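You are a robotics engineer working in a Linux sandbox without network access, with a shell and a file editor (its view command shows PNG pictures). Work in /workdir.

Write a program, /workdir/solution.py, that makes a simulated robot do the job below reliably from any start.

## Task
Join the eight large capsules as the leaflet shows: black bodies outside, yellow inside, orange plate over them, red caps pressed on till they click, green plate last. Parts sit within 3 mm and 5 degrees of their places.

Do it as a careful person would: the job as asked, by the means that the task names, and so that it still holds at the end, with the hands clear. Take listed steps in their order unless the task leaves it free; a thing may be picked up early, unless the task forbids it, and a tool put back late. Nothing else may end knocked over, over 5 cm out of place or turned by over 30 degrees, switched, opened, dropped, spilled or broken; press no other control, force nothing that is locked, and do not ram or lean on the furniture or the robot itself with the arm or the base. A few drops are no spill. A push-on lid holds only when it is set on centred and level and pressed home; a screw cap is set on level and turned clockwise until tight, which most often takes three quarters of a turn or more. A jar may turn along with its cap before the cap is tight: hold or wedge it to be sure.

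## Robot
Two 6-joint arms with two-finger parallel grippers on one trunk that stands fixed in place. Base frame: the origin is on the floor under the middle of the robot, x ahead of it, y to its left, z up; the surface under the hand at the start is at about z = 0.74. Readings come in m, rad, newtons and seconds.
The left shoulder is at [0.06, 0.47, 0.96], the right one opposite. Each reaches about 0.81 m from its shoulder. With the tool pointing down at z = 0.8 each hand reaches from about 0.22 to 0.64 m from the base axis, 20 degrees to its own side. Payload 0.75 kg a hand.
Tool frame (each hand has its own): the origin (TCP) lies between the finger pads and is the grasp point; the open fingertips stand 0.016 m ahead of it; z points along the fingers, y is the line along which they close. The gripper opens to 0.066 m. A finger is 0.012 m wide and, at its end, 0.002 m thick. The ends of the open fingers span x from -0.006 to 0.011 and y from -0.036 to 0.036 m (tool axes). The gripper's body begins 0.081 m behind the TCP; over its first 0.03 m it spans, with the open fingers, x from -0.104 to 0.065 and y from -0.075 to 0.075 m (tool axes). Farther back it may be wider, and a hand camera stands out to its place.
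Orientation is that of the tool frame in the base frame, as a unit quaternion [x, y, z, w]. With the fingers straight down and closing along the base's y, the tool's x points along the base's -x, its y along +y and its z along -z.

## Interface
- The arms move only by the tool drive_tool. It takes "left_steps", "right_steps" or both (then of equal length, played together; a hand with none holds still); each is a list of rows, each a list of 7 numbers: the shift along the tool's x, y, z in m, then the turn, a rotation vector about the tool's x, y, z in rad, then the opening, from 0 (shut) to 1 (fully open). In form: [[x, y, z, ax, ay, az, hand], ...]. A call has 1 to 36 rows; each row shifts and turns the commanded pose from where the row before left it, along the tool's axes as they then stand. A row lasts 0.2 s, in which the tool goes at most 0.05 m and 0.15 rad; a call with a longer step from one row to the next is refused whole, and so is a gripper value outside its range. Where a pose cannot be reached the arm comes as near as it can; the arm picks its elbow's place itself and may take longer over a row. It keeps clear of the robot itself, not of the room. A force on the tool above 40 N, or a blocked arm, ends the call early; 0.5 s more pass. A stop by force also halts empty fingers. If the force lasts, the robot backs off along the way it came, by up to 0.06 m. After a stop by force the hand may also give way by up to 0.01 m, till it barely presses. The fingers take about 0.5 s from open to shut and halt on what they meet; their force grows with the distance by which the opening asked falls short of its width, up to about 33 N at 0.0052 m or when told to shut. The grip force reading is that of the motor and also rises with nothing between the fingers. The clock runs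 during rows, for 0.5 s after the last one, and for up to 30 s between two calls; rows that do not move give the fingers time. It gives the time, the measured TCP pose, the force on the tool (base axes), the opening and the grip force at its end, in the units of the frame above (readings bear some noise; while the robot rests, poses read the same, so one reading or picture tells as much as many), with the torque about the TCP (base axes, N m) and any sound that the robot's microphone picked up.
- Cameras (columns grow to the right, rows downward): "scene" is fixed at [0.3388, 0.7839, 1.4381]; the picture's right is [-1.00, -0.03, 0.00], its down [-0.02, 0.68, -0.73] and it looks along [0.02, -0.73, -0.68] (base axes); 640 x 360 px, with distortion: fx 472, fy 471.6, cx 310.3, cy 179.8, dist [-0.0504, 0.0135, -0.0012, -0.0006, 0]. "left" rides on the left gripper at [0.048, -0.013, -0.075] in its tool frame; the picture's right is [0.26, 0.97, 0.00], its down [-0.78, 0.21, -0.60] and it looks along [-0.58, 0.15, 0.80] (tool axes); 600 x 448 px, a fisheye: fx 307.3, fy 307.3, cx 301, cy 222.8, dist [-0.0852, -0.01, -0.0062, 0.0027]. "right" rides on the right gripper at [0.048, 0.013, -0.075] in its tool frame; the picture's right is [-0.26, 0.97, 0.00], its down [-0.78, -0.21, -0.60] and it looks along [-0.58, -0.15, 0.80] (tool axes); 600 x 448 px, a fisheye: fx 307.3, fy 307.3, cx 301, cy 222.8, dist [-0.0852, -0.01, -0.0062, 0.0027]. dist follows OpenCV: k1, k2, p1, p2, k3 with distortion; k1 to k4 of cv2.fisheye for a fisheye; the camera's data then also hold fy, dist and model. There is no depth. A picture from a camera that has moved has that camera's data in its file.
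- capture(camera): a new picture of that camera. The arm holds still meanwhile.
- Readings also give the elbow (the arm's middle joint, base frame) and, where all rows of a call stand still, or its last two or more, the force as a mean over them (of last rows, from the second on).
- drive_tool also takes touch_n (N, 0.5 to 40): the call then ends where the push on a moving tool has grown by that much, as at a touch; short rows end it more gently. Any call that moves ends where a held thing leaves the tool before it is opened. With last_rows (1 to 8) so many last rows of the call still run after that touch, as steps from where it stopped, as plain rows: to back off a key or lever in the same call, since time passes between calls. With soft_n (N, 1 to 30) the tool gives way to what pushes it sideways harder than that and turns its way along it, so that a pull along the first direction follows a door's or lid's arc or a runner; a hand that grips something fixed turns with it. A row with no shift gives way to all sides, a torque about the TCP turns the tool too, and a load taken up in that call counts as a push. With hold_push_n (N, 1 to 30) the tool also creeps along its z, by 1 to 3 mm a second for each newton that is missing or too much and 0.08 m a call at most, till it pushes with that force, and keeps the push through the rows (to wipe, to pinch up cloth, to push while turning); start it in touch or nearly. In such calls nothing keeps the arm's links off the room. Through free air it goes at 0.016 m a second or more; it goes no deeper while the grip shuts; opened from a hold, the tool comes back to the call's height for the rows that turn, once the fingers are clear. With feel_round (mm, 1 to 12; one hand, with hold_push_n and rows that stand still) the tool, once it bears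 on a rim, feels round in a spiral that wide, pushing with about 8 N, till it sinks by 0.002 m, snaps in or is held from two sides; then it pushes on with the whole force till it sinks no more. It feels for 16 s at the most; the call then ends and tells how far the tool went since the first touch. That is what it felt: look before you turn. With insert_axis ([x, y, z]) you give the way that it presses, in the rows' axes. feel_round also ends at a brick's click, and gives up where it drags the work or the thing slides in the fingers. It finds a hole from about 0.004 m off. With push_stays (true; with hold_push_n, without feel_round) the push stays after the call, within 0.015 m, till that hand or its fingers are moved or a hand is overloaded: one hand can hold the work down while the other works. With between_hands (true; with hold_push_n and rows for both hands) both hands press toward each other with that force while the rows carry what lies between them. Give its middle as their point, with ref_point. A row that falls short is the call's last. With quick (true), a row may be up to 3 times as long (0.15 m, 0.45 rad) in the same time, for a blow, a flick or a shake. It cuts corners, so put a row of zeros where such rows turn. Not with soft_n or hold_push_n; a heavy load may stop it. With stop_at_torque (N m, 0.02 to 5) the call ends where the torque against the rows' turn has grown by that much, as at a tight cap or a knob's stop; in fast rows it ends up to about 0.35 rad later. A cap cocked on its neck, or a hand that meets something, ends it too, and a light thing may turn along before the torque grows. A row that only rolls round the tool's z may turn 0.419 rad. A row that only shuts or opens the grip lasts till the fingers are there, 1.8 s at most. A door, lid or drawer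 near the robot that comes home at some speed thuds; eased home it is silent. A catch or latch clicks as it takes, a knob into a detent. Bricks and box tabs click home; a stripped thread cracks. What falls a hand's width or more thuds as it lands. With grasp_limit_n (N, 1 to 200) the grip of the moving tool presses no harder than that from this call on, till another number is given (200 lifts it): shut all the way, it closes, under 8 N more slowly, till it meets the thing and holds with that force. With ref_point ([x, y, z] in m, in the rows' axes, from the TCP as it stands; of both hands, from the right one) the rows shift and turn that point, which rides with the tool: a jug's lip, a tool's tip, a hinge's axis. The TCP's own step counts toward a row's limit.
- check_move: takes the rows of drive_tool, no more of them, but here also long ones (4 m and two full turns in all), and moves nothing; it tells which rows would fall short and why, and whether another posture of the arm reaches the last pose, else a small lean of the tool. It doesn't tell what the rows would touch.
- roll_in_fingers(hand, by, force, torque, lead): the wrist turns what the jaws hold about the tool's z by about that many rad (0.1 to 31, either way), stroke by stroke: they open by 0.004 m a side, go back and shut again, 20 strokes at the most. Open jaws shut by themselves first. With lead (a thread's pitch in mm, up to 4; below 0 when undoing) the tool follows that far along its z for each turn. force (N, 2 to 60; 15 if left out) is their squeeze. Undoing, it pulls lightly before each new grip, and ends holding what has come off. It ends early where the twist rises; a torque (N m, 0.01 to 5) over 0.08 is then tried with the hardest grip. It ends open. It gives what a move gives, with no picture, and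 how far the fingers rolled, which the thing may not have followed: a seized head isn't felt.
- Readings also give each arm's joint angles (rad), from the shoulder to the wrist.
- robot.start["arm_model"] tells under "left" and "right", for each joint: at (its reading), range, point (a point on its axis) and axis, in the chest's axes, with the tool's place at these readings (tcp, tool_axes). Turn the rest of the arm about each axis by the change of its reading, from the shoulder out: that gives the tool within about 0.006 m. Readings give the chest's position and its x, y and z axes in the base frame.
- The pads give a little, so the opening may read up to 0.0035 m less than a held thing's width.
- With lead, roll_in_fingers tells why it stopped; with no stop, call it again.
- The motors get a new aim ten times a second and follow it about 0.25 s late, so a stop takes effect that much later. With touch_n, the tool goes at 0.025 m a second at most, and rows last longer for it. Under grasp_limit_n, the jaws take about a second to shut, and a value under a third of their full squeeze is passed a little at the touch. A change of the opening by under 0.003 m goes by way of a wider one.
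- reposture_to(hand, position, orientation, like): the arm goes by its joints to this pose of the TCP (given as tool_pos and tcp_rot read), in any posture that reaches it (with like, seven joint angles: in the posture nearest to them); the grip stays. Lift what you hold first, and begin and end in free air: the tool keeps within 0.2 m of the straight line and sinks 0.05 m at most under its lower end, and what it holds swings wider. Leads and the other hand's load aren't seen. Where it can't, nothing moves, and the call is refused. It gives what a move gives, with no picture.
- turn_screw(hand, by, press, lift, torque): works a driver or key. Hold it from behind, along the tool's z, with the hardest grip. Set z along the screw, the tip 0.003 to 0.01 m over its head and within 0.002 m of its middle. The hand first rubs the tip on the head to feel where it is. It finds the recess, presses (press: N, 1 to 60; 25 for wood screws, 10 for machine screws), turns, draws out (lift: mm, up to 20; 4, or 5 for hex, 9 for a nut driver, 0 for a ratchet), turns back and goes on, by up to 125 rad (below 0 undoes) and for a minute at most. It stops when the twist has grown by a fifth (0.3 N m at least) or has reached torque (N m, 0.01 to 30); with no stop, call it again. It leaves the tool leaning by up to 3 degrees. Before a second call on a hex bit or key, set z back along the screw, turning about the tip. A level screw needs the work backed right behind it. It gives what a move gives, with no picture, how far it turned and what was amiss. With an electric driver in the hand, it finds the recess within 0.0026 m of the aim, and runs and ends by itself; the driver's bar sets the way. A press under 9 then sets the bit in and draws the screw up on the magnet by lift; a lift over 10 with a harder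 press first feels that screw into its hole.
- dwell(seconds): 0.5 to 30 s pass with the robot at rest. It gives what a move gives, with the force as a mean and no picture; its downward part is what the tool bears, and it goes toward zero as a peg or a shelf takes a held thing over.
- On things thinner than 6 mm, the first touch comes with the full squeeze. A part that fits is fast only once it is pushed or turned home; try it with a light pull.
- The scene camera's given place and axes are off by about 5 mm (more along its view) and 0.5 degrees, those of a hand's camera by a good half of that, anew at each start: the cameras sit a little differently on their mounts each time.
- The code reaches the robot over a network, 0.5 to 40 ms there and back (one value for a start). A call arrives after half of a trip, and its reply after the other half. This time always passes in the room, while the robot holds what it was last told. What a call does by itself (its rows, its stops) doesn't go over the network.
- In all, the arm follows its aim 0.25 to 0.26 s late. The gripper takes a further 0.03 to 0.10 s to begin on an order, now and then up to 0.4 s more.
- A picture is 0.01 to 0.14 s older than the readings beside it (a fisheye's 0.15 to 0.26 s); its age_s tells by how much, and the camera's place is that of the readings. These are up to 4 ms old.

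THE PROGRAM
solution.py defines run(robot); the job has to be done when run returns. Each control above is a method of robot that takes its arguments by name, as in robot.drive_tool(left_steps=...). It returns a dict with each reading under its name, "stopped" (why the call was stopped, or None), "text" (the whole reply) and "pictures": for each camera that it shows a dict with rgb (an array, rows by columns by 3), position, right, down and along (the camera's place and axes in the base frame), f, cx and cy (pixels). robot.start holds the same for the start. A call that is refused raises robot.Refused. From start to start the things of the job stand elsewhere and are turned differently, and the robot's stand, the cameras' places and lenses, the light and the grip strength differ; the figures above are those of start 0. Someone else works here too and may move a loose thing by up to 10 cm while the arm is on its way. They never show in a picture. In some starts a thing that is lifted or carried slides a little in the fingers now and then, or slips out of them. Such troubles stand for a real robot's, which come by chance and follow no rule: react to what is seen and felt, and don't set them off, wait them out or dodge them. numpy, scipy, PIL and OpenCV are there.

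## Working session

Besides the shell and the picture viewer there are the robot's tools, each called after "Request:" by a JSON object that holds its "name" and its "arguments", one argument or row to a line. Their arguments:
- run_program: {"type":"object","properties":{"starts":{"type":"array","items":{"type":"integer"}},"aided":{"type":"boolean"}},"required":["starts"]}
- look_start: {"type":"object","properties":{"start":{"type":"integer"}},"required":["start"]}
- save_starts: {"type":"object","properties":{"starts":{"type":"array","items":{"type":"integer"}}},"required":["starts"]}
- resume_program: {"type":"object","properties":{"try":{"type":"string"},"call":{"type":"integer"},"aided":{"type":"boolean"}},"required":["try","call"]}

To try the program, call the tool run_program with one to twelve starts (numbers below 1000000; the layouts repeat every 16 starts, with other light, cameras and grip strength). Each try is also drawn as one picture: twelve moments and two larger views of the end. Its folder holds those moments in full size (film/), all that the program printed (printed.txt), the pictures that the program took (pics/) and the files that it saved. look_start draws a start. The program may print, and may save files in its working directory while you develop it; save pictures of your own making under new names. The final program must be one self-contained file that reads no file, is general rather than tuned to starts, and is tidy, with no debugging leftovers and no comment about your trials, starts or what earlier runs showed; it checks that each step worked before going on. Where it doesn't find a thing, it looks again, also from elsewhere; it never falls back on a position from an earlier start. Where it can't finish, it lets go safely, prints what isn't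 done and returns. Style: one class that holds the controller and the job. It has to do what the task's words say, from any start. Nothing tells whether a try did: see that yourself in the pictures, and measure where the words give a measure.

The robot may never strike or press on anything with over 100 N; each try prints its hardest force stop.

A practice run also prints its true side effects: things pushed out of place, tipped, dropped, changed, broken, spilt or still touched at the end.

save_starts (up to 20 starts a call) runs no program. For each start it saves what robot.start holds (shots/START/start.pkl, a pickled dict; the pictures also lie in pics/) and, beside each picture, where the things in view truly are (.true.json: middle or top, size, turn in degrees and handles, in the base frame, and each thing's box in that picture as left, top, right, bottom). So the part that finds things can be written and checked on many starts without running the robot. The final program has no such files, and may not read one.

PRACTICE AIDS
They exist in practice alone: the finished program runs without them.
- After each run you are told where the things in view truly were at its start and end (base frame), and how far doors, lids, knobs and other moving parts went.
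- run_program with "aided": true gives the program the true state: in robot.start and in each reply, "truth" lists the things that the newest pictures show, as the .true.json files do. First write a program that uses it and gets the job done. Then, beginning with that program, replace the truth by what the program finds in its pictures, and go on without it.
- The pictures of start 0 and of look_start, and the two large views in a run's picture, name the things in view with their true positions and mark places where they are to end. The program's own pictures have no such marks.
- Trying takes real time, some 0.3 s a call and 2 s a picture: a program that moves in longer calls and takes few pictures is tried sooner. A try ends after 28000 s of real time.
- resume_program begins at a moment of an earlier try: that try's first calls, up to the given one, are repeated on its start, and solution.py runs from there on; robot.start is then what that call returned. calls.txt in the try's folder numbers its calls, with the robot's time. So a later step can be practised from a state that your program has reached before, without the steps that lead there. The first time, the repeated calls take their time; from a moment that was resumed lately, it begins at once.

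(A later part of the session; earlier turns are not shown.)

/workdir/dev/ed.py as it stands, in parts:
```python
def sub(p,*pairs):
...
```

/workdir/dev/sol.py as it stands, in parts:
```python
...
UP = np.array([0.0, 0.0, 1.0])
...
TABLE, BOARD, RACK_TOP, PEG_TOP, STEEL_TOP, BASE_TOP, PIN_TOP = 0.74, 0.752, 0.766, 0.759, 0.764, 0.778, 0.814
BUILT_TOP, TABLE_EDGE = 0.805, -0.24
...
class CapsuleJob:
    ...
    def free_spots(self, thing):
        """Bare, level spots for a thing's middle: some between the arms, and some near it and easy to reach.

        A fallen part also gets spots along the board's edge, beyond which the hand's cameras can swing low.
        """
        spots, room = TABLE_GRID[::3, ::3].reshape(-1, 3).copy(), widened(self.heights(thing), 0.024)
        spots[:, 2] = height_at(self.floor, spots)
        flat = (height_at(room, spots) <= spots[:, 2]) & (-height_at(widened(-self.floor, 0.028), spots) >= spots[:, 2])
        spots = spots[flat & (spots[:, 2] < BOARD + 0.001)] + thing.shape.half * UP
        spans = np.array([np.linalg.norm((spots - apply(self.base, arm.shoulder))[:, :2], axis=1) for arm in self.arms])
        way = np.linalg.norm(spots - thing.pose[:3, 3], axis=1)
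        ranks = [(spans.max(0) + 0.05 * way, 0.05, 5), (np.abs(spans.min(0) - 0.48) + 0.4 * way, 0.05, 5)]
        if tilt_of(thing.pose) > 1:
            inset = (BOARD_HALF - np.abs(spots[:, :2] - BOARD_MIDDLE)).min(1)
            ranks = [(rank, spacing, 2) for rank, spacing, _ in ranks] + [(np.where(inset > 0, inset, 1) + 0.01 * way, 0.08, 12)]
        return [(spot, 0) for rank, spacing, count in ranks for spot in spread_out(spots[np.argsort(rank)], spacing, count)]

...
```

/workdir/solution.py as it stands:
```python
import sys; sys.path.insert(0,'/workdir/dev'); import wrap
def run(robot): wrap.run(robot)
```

```bash
cd /workdir; cat dev/wrap.py; cat dev/build.py; cat dev/ed.py
```

```text
"""Development wrapper: logging, truth comparison, checkpoints."""
import sys; sys.path.insert(0,'/workdir/dev')
from sol import *
import sol, pickle, json, os, re, time, glob, io, traceback
np.set_printoptions(suppress=True,linewidth=200,precision=1)
OS={0:(.47,.01),3:(.47,.01),6:(.47,.01),1:(.52,.11),2:(.52,-.04),4:(.52,-.04),9:(.52,-.04),5:(.57,.11),7:(.47,-.09),11:(.47,-.09),8:(.52,.06),10:(.52,.06),12:(.52,.06),13:(.52,-.09),14:(.57,.01),15:(.52,.01)}
KIND={'large charcoal capsule body':'black','large turmeric capsule body':'yellow','large red cap':'red','large middle plate':'orange','large capping plate':'green'}
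LOG=open('dev.log','w',buffering=1) if re.search(r'start\d+',os.getcwd()) else sys.stdout
class Spy:
    def __init__(s,robot,n=0): s.robot=robot; s.start=robot.start; s.n=n; s.truth=None; s.raw=None; s.t=robot.start.get('time',0); s.pic=0; s.last=robot.start
    def __getattr__(s,name):
        if name=='Refused': return s.robot.Refused
        def f(**k):
            r=getattr(s.robot,name)(**k); s.n+=1; s.t=r.get('time',s.t); s.last=r
            if name=='capture': s.raw=r['pictures'][k['camera']]; s.truth=r.get('truth'); s.pic+=1
            extra=[l for l in r['text'].split('\n') if not re.match(r'(time|left|right|chest|truth)',l)] if name!='capture' else []
            extra=[l for l in extra if l!='heard: snap' and not l.startswith('stops so far')]
            extra+=[l for l in r['text'].split('\n') if 'out of reach' in l]
            if extra: print('   #%d'%s.n,extra,file=LOG)
            return r
        return f
class P(pickle.Pickler):
    def persistent_id(s,o):
        for k,v in SHAPES.items():
            if o is v: return k
class U(pickle.Unpickler):
    def persistent_load(s,k): return SHAPES[k]
def mm(v): return '('+','.join('%.1f'%x for x in np.asarray(v)*1e3)+')'
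class Dev(CapsuleJob):
    stop_after=99
    def __init__(s,robot):
        s.start_no=int(re.search(r'start(\d+)',os.getcwd()).group(1)); s.resumed=False
        if robot.start['time']>0.5:
            for f in sorted(glob.glob(f'/workdir/runs/*_start{s.start_no}/state_*.pkl'),reverse=True):
                if abs(float(f.split('_t')[-1][:-4])-robot.start['time'])<0.06: break
            else: raise Exception('no state for time %s'%robot.start['time'])
            s.__dict__.update(U(open(f,'rb')).load()); s.robot=Spy(robot,int(f.split('state_')[-1].split('_')[0])); s.reply=robot.start; s.resumed=True
            for t in s.things:
                for k,v in dict(clicked=t.seated,brought_out=0,judged_at=np.zeros(3)).items(): t.__dict__.setdefault(k,v)
        else: super().__init__(Spy(robot))
        s.O=np.r_[OS[s.start_no%16],0]; os.makedirs('looks',exist_ok=True)
    def say(s,*a): print('%4d %5.0f'%(s.robot.n,s.robot.t),*a,file=LOG)
    def checkpoint(s):
        P(open('state_%d_t%.2f.pkl'%(s.robot.n,s.robot.t),'wb')).dump({k:v for k,v in s.__dict__.items() if k not in ('robot','reply')})
    def true(s,thing,frame=None):
        frame=thing.pose if frame is None else frame
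        c=[t for t in s.robot.truth or [] if KIND.get(t['name'])==thing.kind]
        if not c: return ''
        t=min(c,key=lambda t:np.linalg.norm(t['centre']-s.O-frame[:3,3]))
        return 'true-est%s tilt %d/%d'%(mm(t['centre']-s.O-frame[:3,3]),t['tilt'],np.degrees(tilt_of(frame)))
    def begin(s):
        if s.resumed: return
        super().begin(); s.say('base err',mm(inverse(s.base)[:3,3]-s.O),'things',' '.join('%s%s'%(t.kind[0],tuple((t.pose[:2,3]*1e3).round().astype(int).tolist())) for t in s.things))
    def look(s,arm):
        p=super().look(arm); s.last_look=None
        P(open('looks/%d.pkl'%s.robot.n,'wb')).dump(dict(raw={**s.robot.raw,'rgb':cv2.imencode('.png',s.robot.raw['rgb'])[1]},camera=p.camera,tool=s.tool(arm),side=arm.side,truth=s.robot.truth,gap=s.reply[arm.side+'_finger_gap'],O=s.O,white=np.median(arm.whites or [(5.35,.1,.03)],0),things=s.things,held=arm.held,in_hand=getattr(arm,'in_hand',None),caller=sys._getframe(1).f_code.co_name))
        f=s.fits.get('look')
        if f is not None and s.robot.n>40 and (f.score<15 or np.linalg.norm(f.step[:3])>0.003): s.say('   look sc %d sh %.2f step'%(f.score,f.share),mm(f.step[:3]))
        return p
    @property
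    def fits(s): return FITS
    def do_step(s,i):
        s.checkpoint()
        if i>=s.stop_after: raise KeyboardInterrupt
        s.say('STEP',i,STEPS[i][0]); super().do_step(i)
        if i in s.seated: s.say('  seated',s.true(s.seated[i],pose(STEPS[i][1])))
    def fetch(s,p): s.say('  FETCH'); super().fetch(p)
    def inspect(s,thing):
        super().inspect(thing); t=thing; s.say('  inspect',mm(t.pose[:3,3]),'lead %.2f'%t.lead,s.true(t))
    def route(s,*a,**k):
        m=super().route(*a,**k)
        if m is None: s.say('  no route'); return m
        tool=m.start@inverse(m.grip)
        s.say('  route',m.arm.side,'cost %.1f'%m.cost,'final' if m.final else 'via '+mm(m.places[0][:3,3]),'pitch %d'%np.degrees(np.arcsin(-tool[2,0]))); return m
    def confirm(s,arm,thing):
        before=thing.pose[:3,3].copy()
        try: super().confirm(arm,thing)
        finally: s.say('  confirm',s.score(thing),'moved',mm(thing.pose[:3,3]-before),s.true(thing))
    def score(s,thing):
        f=FITS.get('fit_plate'); return ('sc %d sh %.2f'%(f.score,f.share) if f else '') if thing.kind in PLATES else 'sc %.2f'%FITS.get('matched',0)
    def measure_hold(s,arm):
        before=arm.in_hand.copy(); super().measure_hold(arm); th=s.carried(arm)[0]; f=FITS.get('fit_plate' if th.kind in PLATES else 'fit_held')
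        d=difference(before,arm.in_hand)
        s.say('  hold gap %.1f sc %d sh %.2f'%(s.reply[arm.side+'_finger_gap']*1e3,f.score,f.share),'chg',mm(d[:3]),np.degrees(d[3:]),s.true(th))
    def settle(s,arm,tool,points,within,axis=UP):
        n=s.robot.n; super().settle(arm,tool,points,within,axis); s.say('  settle n',s.robot.n-n,mm((apply(s.tool(arm),points)-apply(tool,points)).mean(0)))
    def press_down(s,plate):
        s.say('  PRESS',mm(plate.pose[:3,3]),'tilt %.1f'%np.degrees(tilt_of(plate.pose))); s.trace=[]; super().press_down(plate); s.say('   pressed',plate.clicked,*s.trace)
    def lower(s,arm,place,depth,is_home):
        s.trace=[]; c=s.clicks; left=super().lower(arm,place,depth,is_home); s.say('  lower left %.1f'%(left*1e3),'click'*(s.clicks-c),' '.join(dict.fromkeys(s.trace))); return left
    def bear_down(s,arm,force,shift):
        super().bear_down(arm,force,shift); s.trace.append('P%d%s'%(force,np.round(s.reply[arm.side+'_wrist_force']).astype(int).tolist()))
    def straighten(s,body,seat):
        s.say('  STRAIGHTEN',mm(body.pose[:3,3]-seat)); super().straighten(body,seat)
    def is_seated(s,p,thing,seat):
        ok=super().is_seated(p,thing,seat)
        if not ok or thing.kind in PLATES: s.say('  is_seated',ok,s.score(thing),s.true(thing,pose(seat)))
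        return ok
    def attempt(s,action,*a):
        def act(*a):
            try: action(*a)
            except Exception as e: s.say('SETBACK',getattr(action,'__name__',''),e); raise
        return super().attempt(act,*a)
    def check_grip(s,arm):
        super().check_grip(arm)
        if sys._getframe(1).f_code.co_name=='to_go':
            f=sys._getframe(2).f_locals; s.trace.append('%s%.0f'%(mm((s.tool(arm)@arm.in_hand-f['place'])[:3,3]),s.reply[arm.side+'_wrist_force'][2]))
    def search_for(s,kind):
        s.say('SEARCH',kind); super().search_for(kind); s.say('  found',[mm(t.pose[:3,3]) for t in s.loose(kind)])
    def gets_hemmed_in(s,thing):
        h=super().gets_hemmed_in(thing)
        if h: s.say('EARLY',thing.kind,mm(thing.pose[:3,3]))
        return h
FITS={}
def tap(name):
    inner=getattr(sol,name)
    def f(*a,**k):
        r=inner(*a,**k); FITS['matched' if name=='matched' else sys._getframe(1).f_code.co_name]=r[0] if name=='matched' else r; return r
    setattr(sol,name,f)
for name in ('fit','search','matched'): tap(name)
sol.SPARE_ATTEMPTS=6
sol.print=lambda *a: print(*a) if a[0][:4] in ("done","not ") else None
def run(robot,stop_after=99):
    job=Dev(robot); job.stop_after=stop_after
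    try: job.run()
    except KeyboardInterrupt: print('halted')
    except Exception: traceback.print_exc(file=LOG); raise
import glob
def build(out='/workdir/dev/sol.py'):
    open(out,'w').write(''.join(open(f).read() for f in sorted(glob.glob('/workdir/src/*.py'))))
build()
def sub(p,*pairs):
    s=open('/workdir/'+p).read()
    for a,b in zip(pairs[::2],pairs[1::2]):
        if isinstance(a,tuple):
            i=s.index(a[0]); j=s.index(a[1],i) if a[1] else len(s); s=s[:i]+b+s[j:]
        else:
            assert s.count(a)==1,(p,a,s.count(a)); s=s.replace(a,b)
    open('/workdir/'+p,'w').write(s)
```

```bash
cd /workdir; python dev/build.py; tail -30 runs/030_start30/dev.log; ls runs/030_start30/ | grep state | tail
```

```text
 722  1154   hold gap 16.0 sc 17 sh 0.37 chg (-1.1,0.0,-0.3) [ 0.  -0.1  0. ] true-est(-0.0,0.2,0.2) tilt 1/0
 724  1159   hold gap 16.0 sc 13 sh 0.28 chg (-0.3,-0.0,0.2) [-0.  -0.1 -0. ] true-est(0.2,0.9,1.5) tilt 1/0
 726  1160   hold gap 16.0 sc 17 sh 0.37 chg (-0.3,-0.2,0.2) [-0.  -0.1 -0. ] true-est(0.5,-0.2,0.5) tilt 0/0
 730  1166   settle n 4 (0.1,-0.0,-2.4)
 735  1172   lower left -0.8 click (0.9,1.0,16.7)-2 (0.3,0.1,11.8)1 (-0.2,-0.7,8.2)1 (-0.6,-0.7,3.4)-2 (0.2,0.1,4.0)3 P2[-2, -5, 2] (-1.9,-1.8,-0.8)2
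 739  1175   seated true-est(0.0,0.0,0.5) tilt 0/0
 739  1175 STEP 16 red
 741  1179   inspect (173.5,-248.3,749.3) lead 0.11 true-est(-159.5,194.3,45.7) tilt 0/116
 741  1179 SETBACK do_step there is no way to take the red part
 742  1181 STEP 16 red
 744  1183   inspect (172.2,-248.9,749.3) lead 0.12 true-est(-158.2,194.9,45.7) tilt 0/116
 744  1183 SETBACK do_step there is no way to take the red part
 745  1184 STEP 16 red
 745  1184 SEARCH red
 783  1300   inspect (-57.3,-407.7,746.4) lead 0.00 true-est(-1.7,-0.3,-0.4) tilt 0/0
 783  1300   found ['(172.2,-248.9,749.3)']
 785  1307   inspect (171.9,-249.0,749.3) lead 0.12 true-est(-157.9,195.0,45.7) tilt 0/116
 785  1307 SETBACK do_step there is no way to take the red part
 786  1309 STEP 16 red
 788  1311   inspect (172.0,-248.7,749.3) lead 0.12 true-est(-158.0,194.7,45.7) tilt 0/116
 788  1311 SETBACK do_step there is no way to take the red part
 789  1312 STEP 16 red
 791  1314   inspect (172.1,-248.9,749.3) lead 0.13 true-est(-158.1,194.9,45.7) tilt 0/116
 791  1314 SETBACK do_step there is no way to take the red part
 792  1316 STEP 16 red
 794  1318   inspect (172.3,-249.0,749.3) lead 0.12 true-est(-158.3,195.0,45.7) tilt 0/116
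 794  1318 SETBACK do_step there is no way to take the red part
 795  1320 STEP 16 red
 797  1322   inspect (171.8,-248.8,749.3) lead 0.13 true-est(-157.8,194.8,45.7) tilt 0/116
 797  1322 SETBACK do_step there is no way to take the red part
state_69_t121.50.pkl
state_706_t1125.50.pkl
state_709_t1130.60.pkl
state_739_t1175.20.pkl
state_742_t1180.60.pkl
state_745_t1184.50.pkl
state_786_t1308.60.pkl
state_789_t1312.50.pkl
state_792_t1316.20.pkl
state_795_t1320.10.pkl
```

Request:
{"name": "resume_program", "arguments": {
  "try": "030_start30",
  "call": 739,
  "aided": true
}}

```text
start 30: the program ran to its end; ended at 1738 s after 297 calls; force stops 0; side effects: none; picture: runs/031_start30/film.png
truly, at the start (base frame, m): large charcoal capsule body middle [0.42, 0.225, 0.769], turned -6.0 degrees; large turmeric capsule body middle [0.677, 0.223, 0.769], turned -146.0 degrees; large turmeric capsule body middle [0.618, 0.172, 0.769], turned -42.0 degrees; large charcoal capsule body middle [0.673, -0.051, 0.769], turned 77.0 degrees; large charcoal capsule body middle [0.382, 0.252, 0.769], turned 57.0 degrees; large turmeric capsule body middle [0.504, 0.218, 0.769], turned -100.0 degrees; large turmeric capsule body middle [0.358, -0.027, 0.757], turned 90.0 degrees; large charcoal capsule body middle [0.391, 0.295, 0.769], turned -84.0 degrees; large middle plate middle [0.445, 0.01, 0.767], turned -90.0 degrees; large capping plate middle [0.511, -0.398, 0.746], turned -7.0 degrees; large red cap middle [0.425, -0.263, 0.762], turned 143.0 degrees; large red cap middle [0.379, -0.323, 0.75], turned 156.0 degrees; large red cap middle [0.538, -0.282, 0.762], turned -137.0 degrees; large red cap middle [0.687, -0.124, 0.762], turned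 162.0 degrees; large red cap middle [0.61, -0.256, 0.762], turned 141.0 degrees; large red cap middle [0.469, -0.138, 0.762], turned -127.0 degrees
truly, at the end (base frame, m): large middle plate middle [0.57, 0.01, 0.781], turned -90.0 degrees; large capping plate middle [0.57, 0.01, 0.79], turned -90.0 degrees; large red cap middle [0.556, -0.008, 0.795], turned -37.0 degrees; large red cap middle [0.556, 0.028, 0.795], turned -93.0 degrees; large red cap middle [0.556, -0.044, 0.795], turned 169.0 degrees; large red cap middle [0.584, -0.044, 0.795], turned 121.0 degrees; large red cap middle [0.585, 0.029, 0.795], turned 149.0 degrees; large red cap middle [0.584, -0.008, 0.795], turned 172.0 degrees; large red cap middle [0.584, 0.064, 0.795], turned -95.0 degrees; large red cap middle [0.556, 0.064, 0.795], turned -37.0 degrees; green t-shirt middle [0.521, 0.75, 0.77], its own corners (two of the hem, then the upper outer ends) [[0.42, 0.766, 0.746], [0.564, 0.832, 0.753], [0.562, 0.805, 0.745], [0.441, 0.709, 0.745]], the middle of its top edge [0.555, 0.731, 0.754], 22% lying open; cloth tray middle [0.475, -0.825, 0.762], turned -90.0 degrees
done
```

```bash
cd /workdir; cat runs/031_start30/dev.log | cut -c1-220
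```

```text
 739  1175 STEP 16 red
 741  1179   inspect (171.9,-248.9,749.3) lead 0.12 true-est(-157.9,194.9,45.7) tilt 0/116
 741  1179   no route
 741  1179   FETCH
 744  1188    look sc 3 sh 0.37 step (-0.2,-0.0,-0.1)
 746  1191    look sc 7 sh 0.34 step (0.4,0.0,0.5)
 748  1194   settle n 2 (0.2,0.5,2.2)
 757  1211 STEP 16 red
 761  1219    look sc 4 sh 0.44 step (0.0,-0.1,0.2)
 761  1219   inspect (-215.0,-16.5,749.3) lead 0.07 true-est(200.0,-2.5,45.7) tilt 0/116
 761  1219   no route
 761  1219   FETCH
 765  1224    look sc 10 sh 0.56 step (0.1,-0.0,-0.0)
 768  1228   settle n 3 (-0.8,0.2,-0.5)
 778  1251 STEP 16 red
 778  1251 SEARCH red
 815  1354   inspect (-58.4,-408.2,746.7) lead 0.00 true-est(-0.6,0.2,-0.7) tilt 0/0
 815  1354   found ['(-219.5,-16.3,750.2)']
 817  1359    look sc 7 sh 0.22 step (-0.3,-0.0,-0.1)
 819  1364    look sc 0 sh 0.02 step (0.0,0.0,0.0)
 819  1364   inspect (-217.6,-15.9,749.3) lead 0.12 true-est(202.6,-3.1,45.7) tilt 0/116
 819  1364   route right cost 5.6 via (-160.0,-88.0,761.3) pitch -23
 821  1373   confirm sc 1.14 moved (-1.0,-1.0,0.0) true-est(203.6,-2.1,45.7) tilt 0/116
 823  1375    look sc 5 sh 0.46 step (-0.4,-0.1,-0.0)
 823  1375   confirm sc 1.09 moved (0.1,-0.4,0.0) true-est(203.5,-1.7,45.7) tilt 0/116
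 825  1378   settle n 2 (0.3,-0.7,-1.5)
 830  1384   hold gap 15.8 sc 9 sh 0.21 chg (0.1,-0.1,-0.2) [ 0.  -0.1 -0. ] true-est(203.9,-2.7,-9.0) tilt 0/116
 833  1394    look sc 14 sh 0.55 step (-0.0,-0.1,0.1)
 833  1394   hold gap 15.8 sc 13 sh 0.28 chg (0.1,-0.2,-0.2) [-0.  -0.1  0. ] true-est(144.8,32.2,-17.3) tilt 0/117
 835  1396    look sc 2 sh 0.19 step (0.2,-0.0,-0.1)
 835  1396   hold gap 15.8 sc 7 sh 0.16 chg (0.5,-0.2,-0.2) [ 0.  -0.1 -0. ] true-est(142.8,30.9,26.0) tilt 0/117
 837  1399   settle n 2 (0.5,0.3,0.5)
 839  1401   lower left 1.3  (2.3,1.8,5.6)-1 (0.3,0.8,4.3)2 (1.8,0.7,1.3)4
 848  1416   inspect (-155.4,-87.6,761.3) lead 0.06 true-est(140.4,32.6,33.7) tilt 0/116
 848  1416   route right cost 5.3 via (-160.0,-88.0,761.3) pitch -23
 850  1425   confirm sc 1.01 moved (-0.0,-0.4,0.0) true-est(140.5,33.0,33.7) tilt 0/116
 852  1427    look sc 6 sh 0.23 step (0.2,-0.0,-0.1)
 852  1427   confirm sc 0.83 moved (0.9,0.9,0.0) true-est(139.6,32.2,33.7) tilt 0/116
 855  1431   settle n 3 (0.9,-0.6,-0.4)
 860  1437   hold gap 15.9 sc 6 sh 0.14 chg (-1.2,0.0,-0.0) [ 0. -0. -0.] true-est(141.6,31.8,-10.3) tilt 0/117
 863  1448    look sc 14 sh 0.50 step (0.3,-0.1,0.1)
 863  1448   hold gap 15.9 sc 5 sh 0.12 chg (0.0,0.0,0.0) [ 0.  0. -0.] true-est(142.3,30.8,-16.9) tilt 0/117
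 865  1450    look sc 8 sh 0.64 step (-0.0,0.0,0.0)
 865  1450   hold gap 15.9 sc 5 sh 0.12 chg (0.0,0.0,0.0) [-0.  0. -0.] true-est(141.7,30.9,27.9) tilt 0/117
 865  1450   settle n 0 (1.6,0.6,0.7)
 867  1452   lower left 2.3  (3.3,2.1,5.8)-1 (-0.3,-1.3,3.4)1 (2.2,2.1,2.3)2
 872  1458   inspect (-142.7,-97.8,762.1) lead 1.52 true-est(127.7,42.8,32.9) tilt 0/152
 872  1458   route right cost 5.6 via (-160.0,-100.0,761.3) pitch -7
 874  1468   confirm sc 1.57 moved (-0.0,-0.5,0.0) true-est(127.8,43.2,32.9) tilt 0/152
 876  1470    look sc 2 sh 0.09 step (0.1,-0.1,-0.1)
 876  1470   confirm sc 1.70 moved (0.7,0.3,0.0) true-est(127.1,42.9,32.9) tilt 0/152
 876  1470   settle n 0 (-0.6,-0.8,1.0)
 881  1477    look sc 14 sh 0.32 step (0.2,-0.1,-0.2)
 881  1477   hold gap 15.6 sc 12 sh 0.27 chg (-0.3,0.0,-0.1) [-0.  -0.1  0. ] true-est(128.1,43.0,-13.8) tilt 0/153
 883  1481    look sc 10 sh 0.31 step (0.5,-0.4,-0.0)
 883  1481   hold gap 15.6 sc 14 sh 0.30 chg (-0.1,0.1,0.1) [ 0.  -0.1 -0. ] true-est(142.1,45.6,-16.1) tilt 0/117
 885  1483    look sc 11 sh 0.54 step (0.5,-0.2,-0.1)
 885  1483   hold gap 15.6 sc 7 sh 0.17 chg (0.0,0.0,0.1) [ 0. -0. -0.] true-est(139.6,42.6,26.6) tilt 0/117
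 886  1484   settle n 1 (-0.4,1.1,0.6)
 887  1486   lower left 1.5  (1.7,2.3,5.6)-1 (-1.1,-1.4,1.5)3
 892  1492   inspect (-164.7,-104.4,761.3) lead 0.53 true-est(149.7,49.4,33.7) tilt 0/116
 892  1492   route right cost 4.2 via (-160.0,-100.0,764.0) pitch -41
 895  1507   confirm sc 1.28 moved (0.0,-0.3,0.0) true-est(149.6,49.8,33.7) tilt 0/116
 897  1509   confirm sc 0.72 moved (0.3,-0.1,0.0) true-est(149.3,49.8,33.7) tilt 0/116
 897  1509   settle n 0 (-0.2,-0.8,-0.7)
 902  1515   hold gap 15.6 sc 13 sh 0.29 chg (-0.2,0.0,0.6) [-0.  0. -0.] true-est(152.4,52.9,-6.1) tilt 0/117
 904  1522   hold gap 15.6 sc 5 sh 0.12 chg (0.0,0.0,0.0) [-0. -0. -0.] true-est(145.7,46.9,-15.6) tilt 0/15
 906  1524    look sc 9 sh 0.13 step (-0.1,-0.0,-0.2)
 906  1524   hold gap 15.6 sc 7 sh 0.15 chg (-0.0,-0.0,0.2) [ 0. -0. -0.] true-est(142.6,41.4,26.5) tilt 0/15
 908  1527   settle n 2 (-0.6,0.0,-1.8)
 909  1528   lower left 3.0  (0.3,2.2,3.2)-3 (1.2,0.6,3.0)4
 914  1536   inspect (-161.9,-98.2,762.2) lead 0.28 true-est(146.9,43.2,32.8) tilt 0/0
 914  1536   route left cost 1.4 final pitch -29
 918  1557   confirm sc 0.80 moved (0.2,0.7,0.0) true-est(146.7,42.6,32.8) tilt 0/0
 920  1559   confirm sc 0.75 moved (-0.4,-0.6,0.0) true-est(147.1,43.2,32.8) tilt 0/0
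 922  1561   settle n 2 (-0.0,1.0,-0.8)
 927  1567   hold gap 15.7 sc 19 sh 0.41 chg (-0.8,0.1,-0.1) [0. 0. 0.] true-est(147.2,41.7,-9.4) tilt 0/0
 929  1570   hold gap 15.7 sc 14 sh 0.31 chg (-0.0,0.0,0.1) [0. 0. 0.] true-est(3.1,-37.2,-27.6) tilt 0/0
 931  1572   hold gap 15.7 sc 18 sh 0.38 chg (-0.0,0.1,0.2) [ 0. -0.  0.] true-est(0.0,-32.4,-23.8) tilt 0/1
 937  1580   settle n 6 (0.1,-0.1,-1.0)
 943  1587   lower left -1.9 click (1.1,-1.1,18.1)-1 (-0.7,0.2,11.3)1 (-0.9,0.6,10.5)3 (-0.1,0.5,5.2)3 (0.6,1.2,1.1)3 (1.2,-0.5,-0.6)3 (0.9,-1.3,-1.9)5
 947  1591   seated true-est(0.0,-36.0,0.5) tilt 0/0
 947  1591 STEP 17 green
 949  1594   is_seated False sc 0.00 true-est(0.0,-36.0,0.5) tilt 0/0
 955  1616   inspect (-58.7,-408.4,747.0) lead 0.00 true-est(-0.3,0.4,-1.0) tilt 0/0
 955  1616   route right cost 2.9 via (-125.0,0.0,770.5) pitch -24
 957  1619   confirm sc 80 sh 0.54 moved (-0.7,0.0,0.4) true-est(0.4,0.4,-1.4) tilt 0/0
 959  1622   settle n 1 (-0.3,-0.5,0.3)
 961  1624    look sc 5 sh 0.92 step (0.0,-0.0,-0.0)
 961  1624   confirm sc 55 sh 0.40 moved (1.7,0.2,-0.1) true-est(-1.3,0.3,-1.3) tilt 0/0
 963  1626   settle n 2 (-0.2,-0.5,-0.0)
 968  1633   hold gap 56.9 sc 54 sh 0.41 chg (-0.0,-0.1,-0.3) [ 0.2  0.1 -0. ] true-est(-1.0,0.3,-1.0) tilt 0/0
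 970  1638    look sc 9 sh 0.38 step (0.2,0.0,-0.3)
 970  1638   hold gap 56.9 sc 40 sh 0.30 chg (0.9,0.1,0.2) [-0.  -0.1 -0. ] true-est(0.1,0.2,0.5) tilt 1/1
 972  1640    look sc 3 sh 0.19 step (0.4,0.0,-0.2)
 972  1640   hold gap 56.9 sc 39 sh 0.30 chg (0.1,0.0,-0.1) [-0.1  0.1 -0. ] true-est(-0.5,0.6,0.7) tilt 0/0
 974  1643   settle n 2 (0.4,-0.4,-1.8)
 975  1644   lower left 0.1  (1.7,0.9,3.4)-1 (-0.3,0.3,0.1)1
 980  1651   inspect (-127.0,-0.5,770.2) lead 0.00 true-est(-0.0,0.5,-0.2) tilt 0/1
 980  1651   route left cost 1.7 final pitch -40
 983  1664    look sc 12 sh 0.31 step (-0.6,-0.1,0.2)
 983  1664   confirm sc 64 sh 0.41 moved (0.0,0.3,0.5) true-est(-0.0,0.3,-0.6) tilt 0/1
 984  1666   settle n 0 (0.2,-0.6,1.4)
 986  1667    look sc 9 sh 0.45 step (0.0,0.0,-0.0)
 986  1667   confirm sc 40 sh 0.30 moved (-0.0,0.3,0.1) true-est(-0.0,-0.0,-0.8) tilt 0/1
 988  1670   settle n 2 (-0.8,0.3,-0.5)
 993  1676   hold gap 57.6 sc 36 sh 0.28 chg (0.5,0.2,0.1) [-0.1  0.1 -0.1] true-est(0.5,0.2,-0.8) tilt 0/1
 995  1681   hold gap 57.6 sc 43 sh 0.33 chg (0.5,-0.1,0.2) [-0.1 -0.3  0.1] true-est(0.0,1.1,-0.5) tilt 1/0
 997  1682   hold gap 57.6 sc 48 sh 0.37 chg (-0.1,0.0,-0.0) [ 0.1 -0.   0.1] true-est(-0.3,0.6,-0.8) tilt 1/0
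1006  1694   settle n 9 (-1.2,1.3,-1.0)
1016  1706   lower left 13.0  (-0.2,0.6,34.0)-2 (-0.3,0.8,32.2)1 (-1.4,1.2,28.3)1 (-0.7,0.2,25.6)2 (0.2,-0.6,23.8)1 (0.0,-1.2,15.8)1 (0.6,-1.1,14.5)2 (0.7,-1.0,14.3)7 P2[9, -7, -2] (0.2,-0.7,14.3)-2 P4[3, -5, 7] (0.2,-0.
1023  1716   lower left 12.3  (-0.5,0.0,15.1)-3 (0.1,-0.5,17.3)1 (0.3,-1.2,13.8)6 (0.5,-1.2,13.7)8 P2[15, -10, -3] (0.2,0.2,13.6)-3 P4[-4, 0, 5] (0.0,0.2,12.8)5 P7[13, -11, 6] (0.1,0.5,12.3)6
1030  1726   lower left 12.3  (0.1,-0.2,15.7)-3 (-0.3,-0.6,17.6)2 (0.0,-0.7,14.4)4 (0.4,-0.7,14.1)6 P2[10, -8, 0] (0.5,-0.5,13.6)0 P4[8, -6, 6] (0.2,0.3,13.0)6 P7[12, -12, 7] (-0.0,0.8,12.3)7
1034  1729   is_seated True sc 58 sh 0.37 true-est(0.0,0.0,-0.5) tilt 0/0
1034  1729   seated true-est(0.0,0.0,-0.5) tilt 0/0
```

View /workdir/runs/031_start30/film.png

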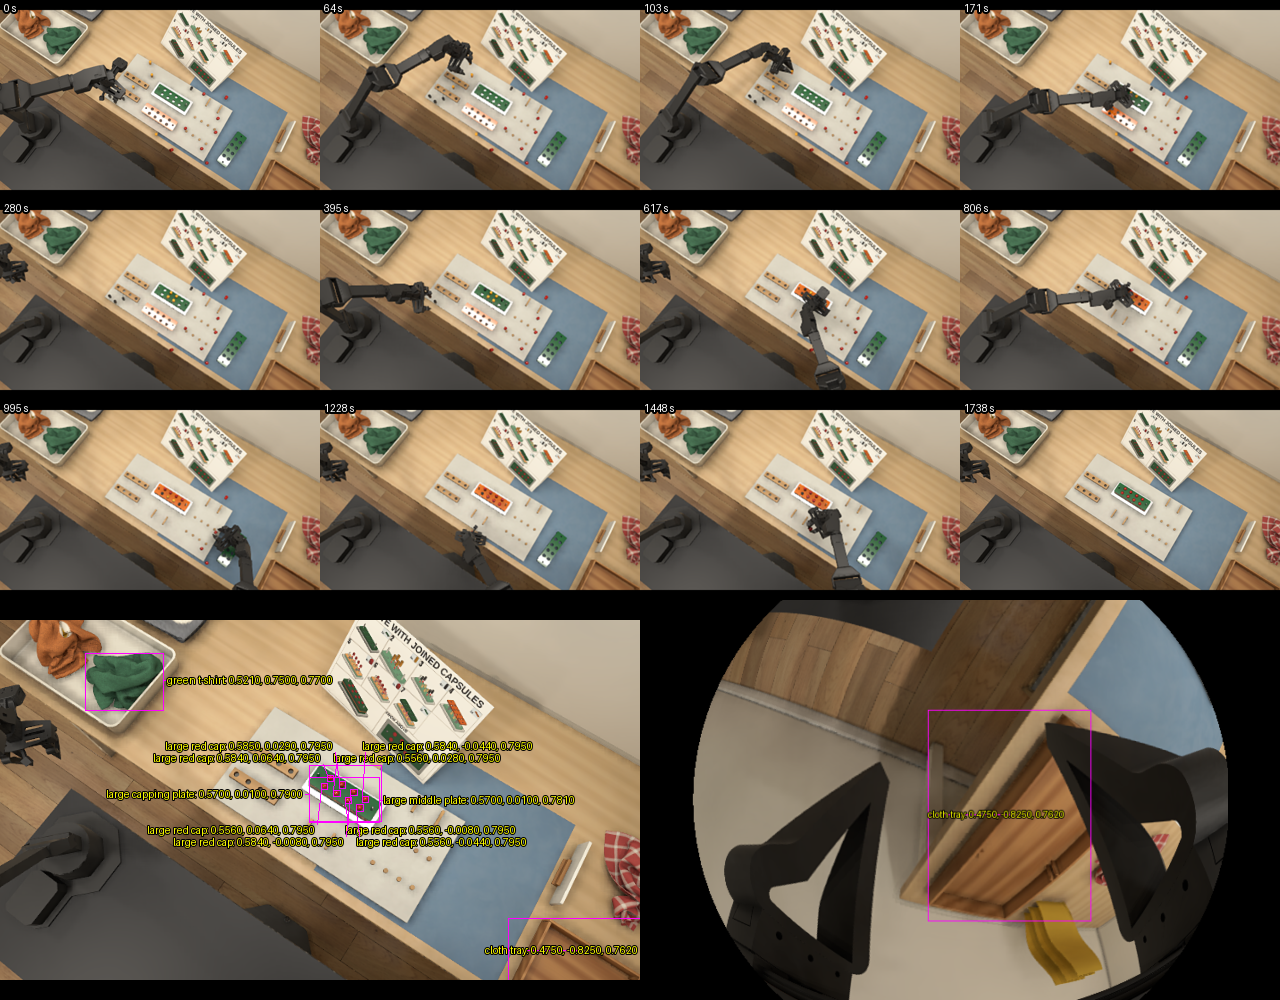

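```bash
cd /workdir/dev; python - <<'E'
from ed import sub
sub('src/h_plan.py','spots = spots[flat & (spots[:, 2] < BOARD + 0.001)] + thing.shape.half * UP','spots = spots[flat & (spots[:, 2] < BOARD + 0.001) & (spots[:, 0] > TABLE_EDGE + 0.05)] + thing.shape.half * UP')
E
cd /workdir; cp solution.py dev/stub.py; python dev/build.py; cp dev/sol.py solution.py; python -c "import solution"
```

```text
(no output)
```

Request:
{"name": "run_program", "arguments": {
  "starts": [48,54]
}}

```text
start 48: the program ran to its end; ended at 1079 s after 700 calls; force stops 0; side effects: none; picture: runs/032_start48/film.png
truly, at the start (base frame, m): large charcoal capsule body middle [0.464, 0.371, 0.757], turned 73.0 degrees; large turmeric capsule body middle [0.247, 0.027, 0.757], turned -11.0 degrees; large turmeric capsule body middle [0.278, 0.096, 0.769], turned -41.0 degrees; large charcoal capsule body middle [0.501, 0.209, 0.769], turned -117.0 degrees; large charcoal capsule body middle [0.338, 0.333, 0.757], turned 119.0 degrees; large turmeric capsule body middle [0.258, 0.229, 0.757], turned 29.0 degrees; large turmeric capsule body middle [0.518, 0.335, 0.757], turned 127.0 degrees; large charcoal capsule body middle [0.548, 0.153, 0.769], turned -35.0 degrees; large middle plate middle [0.345, 0.01, 0.767], turned -90.0 degrees; large capping plate middle [0.56, -0.203, 0.77], turned -90.0 degrees; large red cap middle [0.626, -0.261, 0.75], turned 163.0 degrees; large red cap middle [0.421, -0.246, 0.762], turned 117.0 degrees; large red cap middle [0.404, -0.192, 0.762], turned 146.0 degrees; large red cap middle [0.506, -0.346, 0.75], turned 20.0 degrees; large red cap middle [0.58, 0.057, 0.762], turned 12.0 degrees; large red cap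 middle [0.568, 0.016, 0.762], turned -108.0 degrees
truly, at the end (base frame, m): large charcoal capsule body middle [0.456, 0.064, 0.781], turned -80.0 degrees; large turmeric capsule body middle [0.456, 0.028, 0.781], turned -49.0 degrees; large middle plate middle [0.47, 0.01, 0.781], turned -90.0 degrees; large capping plate middle [0.47, 0.01, 0.79], turned -90.0 degrees; large red cap middle [0.456, 0.028, 0.795], turned -180.0 degrees; large red cap middle [0.456, -0.008, 0.795], turned -79.0 degrees; large red cap middle [0.456, -0.044, 0.795], turned -52.0 degrees; large red cap middle [0.456, 0.064, 0.795], turned -113.0 degrees; large red cap middle [0.484, 0.028, 0.795], turned 53.0 degrees; large red cap middle [0.484, -0.008, 0.795], turned -73.0 degrees; large red cap middle [0.484, 0.064, 0.795], turned -68.0 degrees; large red cap middle [0.484, -0.044, 0.795], turned -59.0 degrees; cloth tray middle [0.375, -0.825, 0.762], turned -90.0 degrees
done

start 54: the program ran to its end; ended at 1148 s after 747 calls; force stops 0; side effects: none; picture: runs/032_start54/film.png
truly, at the start (base frame, m): large charcoal capsule body middle [0.268, 0.079, 0.757], turned 38.0 degrees; large turmeric capsule body middle [0.549, 0.103, 0.769], turned -54.0 degrees; large turmeric capsule body middle [0.544, 0.206, 0.769], turned -28.0 degrees; large charcoal capsule body middle [0.395, 0.144, 0.769], turned 16.0 degrees; large charcoal capsule body middle [0.289, 0.254, 0.769], turned 24.0 degrees; large turmeric capsule body middle [0.497, 0.346, 0.757], turned 148.0 degrees; large charcoal capsule body middle [0.279, 0.296, 0.769], turned 53.0 degrees; large middle plate middle [0.345, 0.01, 0.767], turned -90.0 degrees; large capping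 plate middle [0.56, -0.203, 0.77], turned -90.0 degrees; large red cap middle [0.401, -0.211, 0.762], turned -79.0 degrees; large red cap middle [0.645, -0.242, 0.75], turned -100.0 degrees; large red cap middle [0.283, -0.318, 0.75], turned 63.0 degrees; large red cap middle [0.489, -0.356, 0.75], turned 91.0 degrees; large red cap middle [0.393, -0.269, 0.762], turned 180.0 degrees; large red cap middle [0.331, -0.272, 0.762], turned 9.0 degrees; large red cap middle [0.583, -0.051, 0.762], turned -91.0 degrees
truly, at the end (base frame, m): large charcoal capsule body middle [0.484, 0.064, 0.781], turned -146.0 degrees; large turmeric capsule body middle [0.485, 0.028, 0.781], turned -99.0 degrees; large turmeric capsule body middle [0.457, -0.008, 0.781], turned -54.0 degrees; large charcoal capsule body middle [0.485, -0.044, 0.781], turned 128.0 degrees; large charcoal capsule body middle [0.457, -0.044, 0.781], turned -134.0 degrees; large turmeric capsule body middle [0.457, 0.028, 0.781], turned -45.0 degrees; large turmeric capsule body middle [0.485, -0.008, 0.781], turned 167.0 degrees; large charcoal capsule body middle [0.456, 0.064, 0.781], turned -100.0 degrees; large middle plate middle [0.47, 0.01, 0.781], turned -90.0 degrees; large capping plate middle [0.47, 0.009, 0.79], turned -90.0 degrees; large red cap middle [0.485, -0.008, 0.795], turned 98.0 degrees; large red cap middle [0.457, -0.008, 0.795], turned -71.0 degrees; large red cap middle [0.456, 0.064, 0.795], turned -171.0 degrees; large red cap middle [0.456, 0.028, 0.795], turned -96.0 degrees; large red cap middle [0.484, 0.064, 0.795], turned -30.0 degrees; large red cap middle [0.457, -0.044, 0.795], turned 165.0 degrees
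setback: the red part has moved
done
```

```bash
cd /workdir; cp dev/stub.py solution.py; ls runs/032_start48 runs/032_start48/film; head -c 1500 runs/032_start48/calls.txt; grep -c snap runs/032_start48/calls.txt
```

```text
runs/032_start48:
calls.txt
film
film.png
pics
printed.txt
solution.py

runs/032_start48/film:
00_0s.png
01_37s.png
02_83s.png
03_123s.png
04_177s.png
05_258s.png
06_355s.png
07_492s.png
08_696s.png
09_816s.png
10_965s.png
11_1079s.png
1 5.9 s drive_tool
2 12.9 s drive_tool
3 12.9 s capture
4 23.2 s drive_tool
5 23.2 s capture
6 23.4 s capture
7 26.6 s drive_tool
8 26.6 s capture
9 26.7 s capture
10 29.8 s drive_tool
11 29.8 s capture
12 30.0 s capture
13 33.3 s drive_tool
14 33.3 s capture
15 37.1 s drive_tool
16 37.1 s capture
17 41.5 s drive_tool
18 41.5 s capture
19 46.2 s drive_tool
20 46.2 s capture
21 52.7 s drive_tool
22 58.9 s drive_tool
23 58.9 s capture
24 59.1 s capture
25 62.5 s drive_tool
26 62.5 s capture
27 62.7 s capture
28 66.1 s drive_tool
29 66.1 s capture
30 66.3 s capture
31 69.8 s drive_tool
32 69.8 s capture
33 74.0 s drive_tool
34 74.0 s capture
35 78.5 s drive_tool
36 78.5 s capture
37 83.3 s drive_tool
38 83.3 s capture
39 90.5 s drive_tool
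40 90.5 s capture
41 93.8 s drive_tool
42 93.8 s capture
43 95.6 s drive_tool
44 95.6 s capture
45 97.0 s drive_tool
46 97.9 s drive_tool
47 100.0 s drive_tool
48 101.2 s drive_tool
49 103.1 s drive_tool
50 103.1 s capture
51 109.2 s drive_tool
52 109.2 s capture
53 110.8 s drive_tool
54 110.8 s capture
55 112.3 s drive_tool
56 113.7 s drive_tool
57 115.0 s drive_tool
58 116.3 s drive_tool
59 117.6 s drive_tool
60 118.7 s drive_tool
61 119.8 s drive_tool
62 120.9 s drive_tool
63 122.2 s drive_tool
64 123.5 s drive_tool
65 124.2 s drive_tool
66 125.5 s drive_tool
67 127.2 s drive_tool
68 127.3 s capture
69 130.5 s drive_tool
70 130.5 s capture
71 136.6 s drive_tool
72 136.6 s capture
73 138.5 s drive_tool
74 138.5 s capture
75 139.9 s drive_tool0
```

View /workdir/runs/032_start54/film.png

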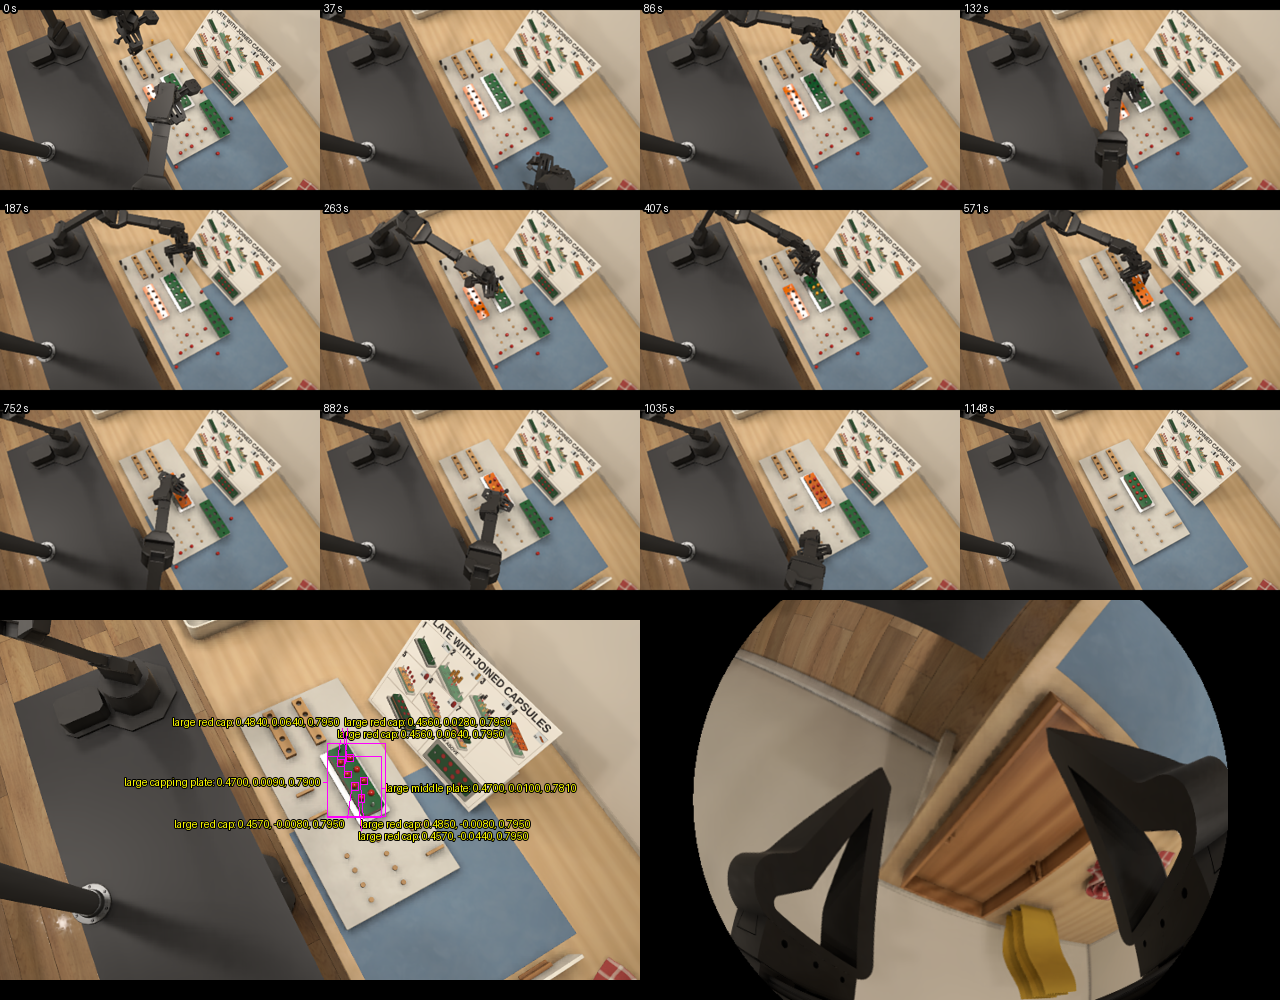

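```bash
cd /workdir; sed -i 's/sol.SPARE_ATTEMPTS=6/sol.SPARE_ATTEMPTS=9/' dev/wrap.py; cp dev/sol.py dev/fallback_032.py; cat solution.py; df -h . | tail -1
```

```text
import sys; sys.path.insert(0,'/workdir/dev'); import wrap
def run(robot): wrap.run(robot)
/dev/vda        252G  9.2G   72G  12% /
```

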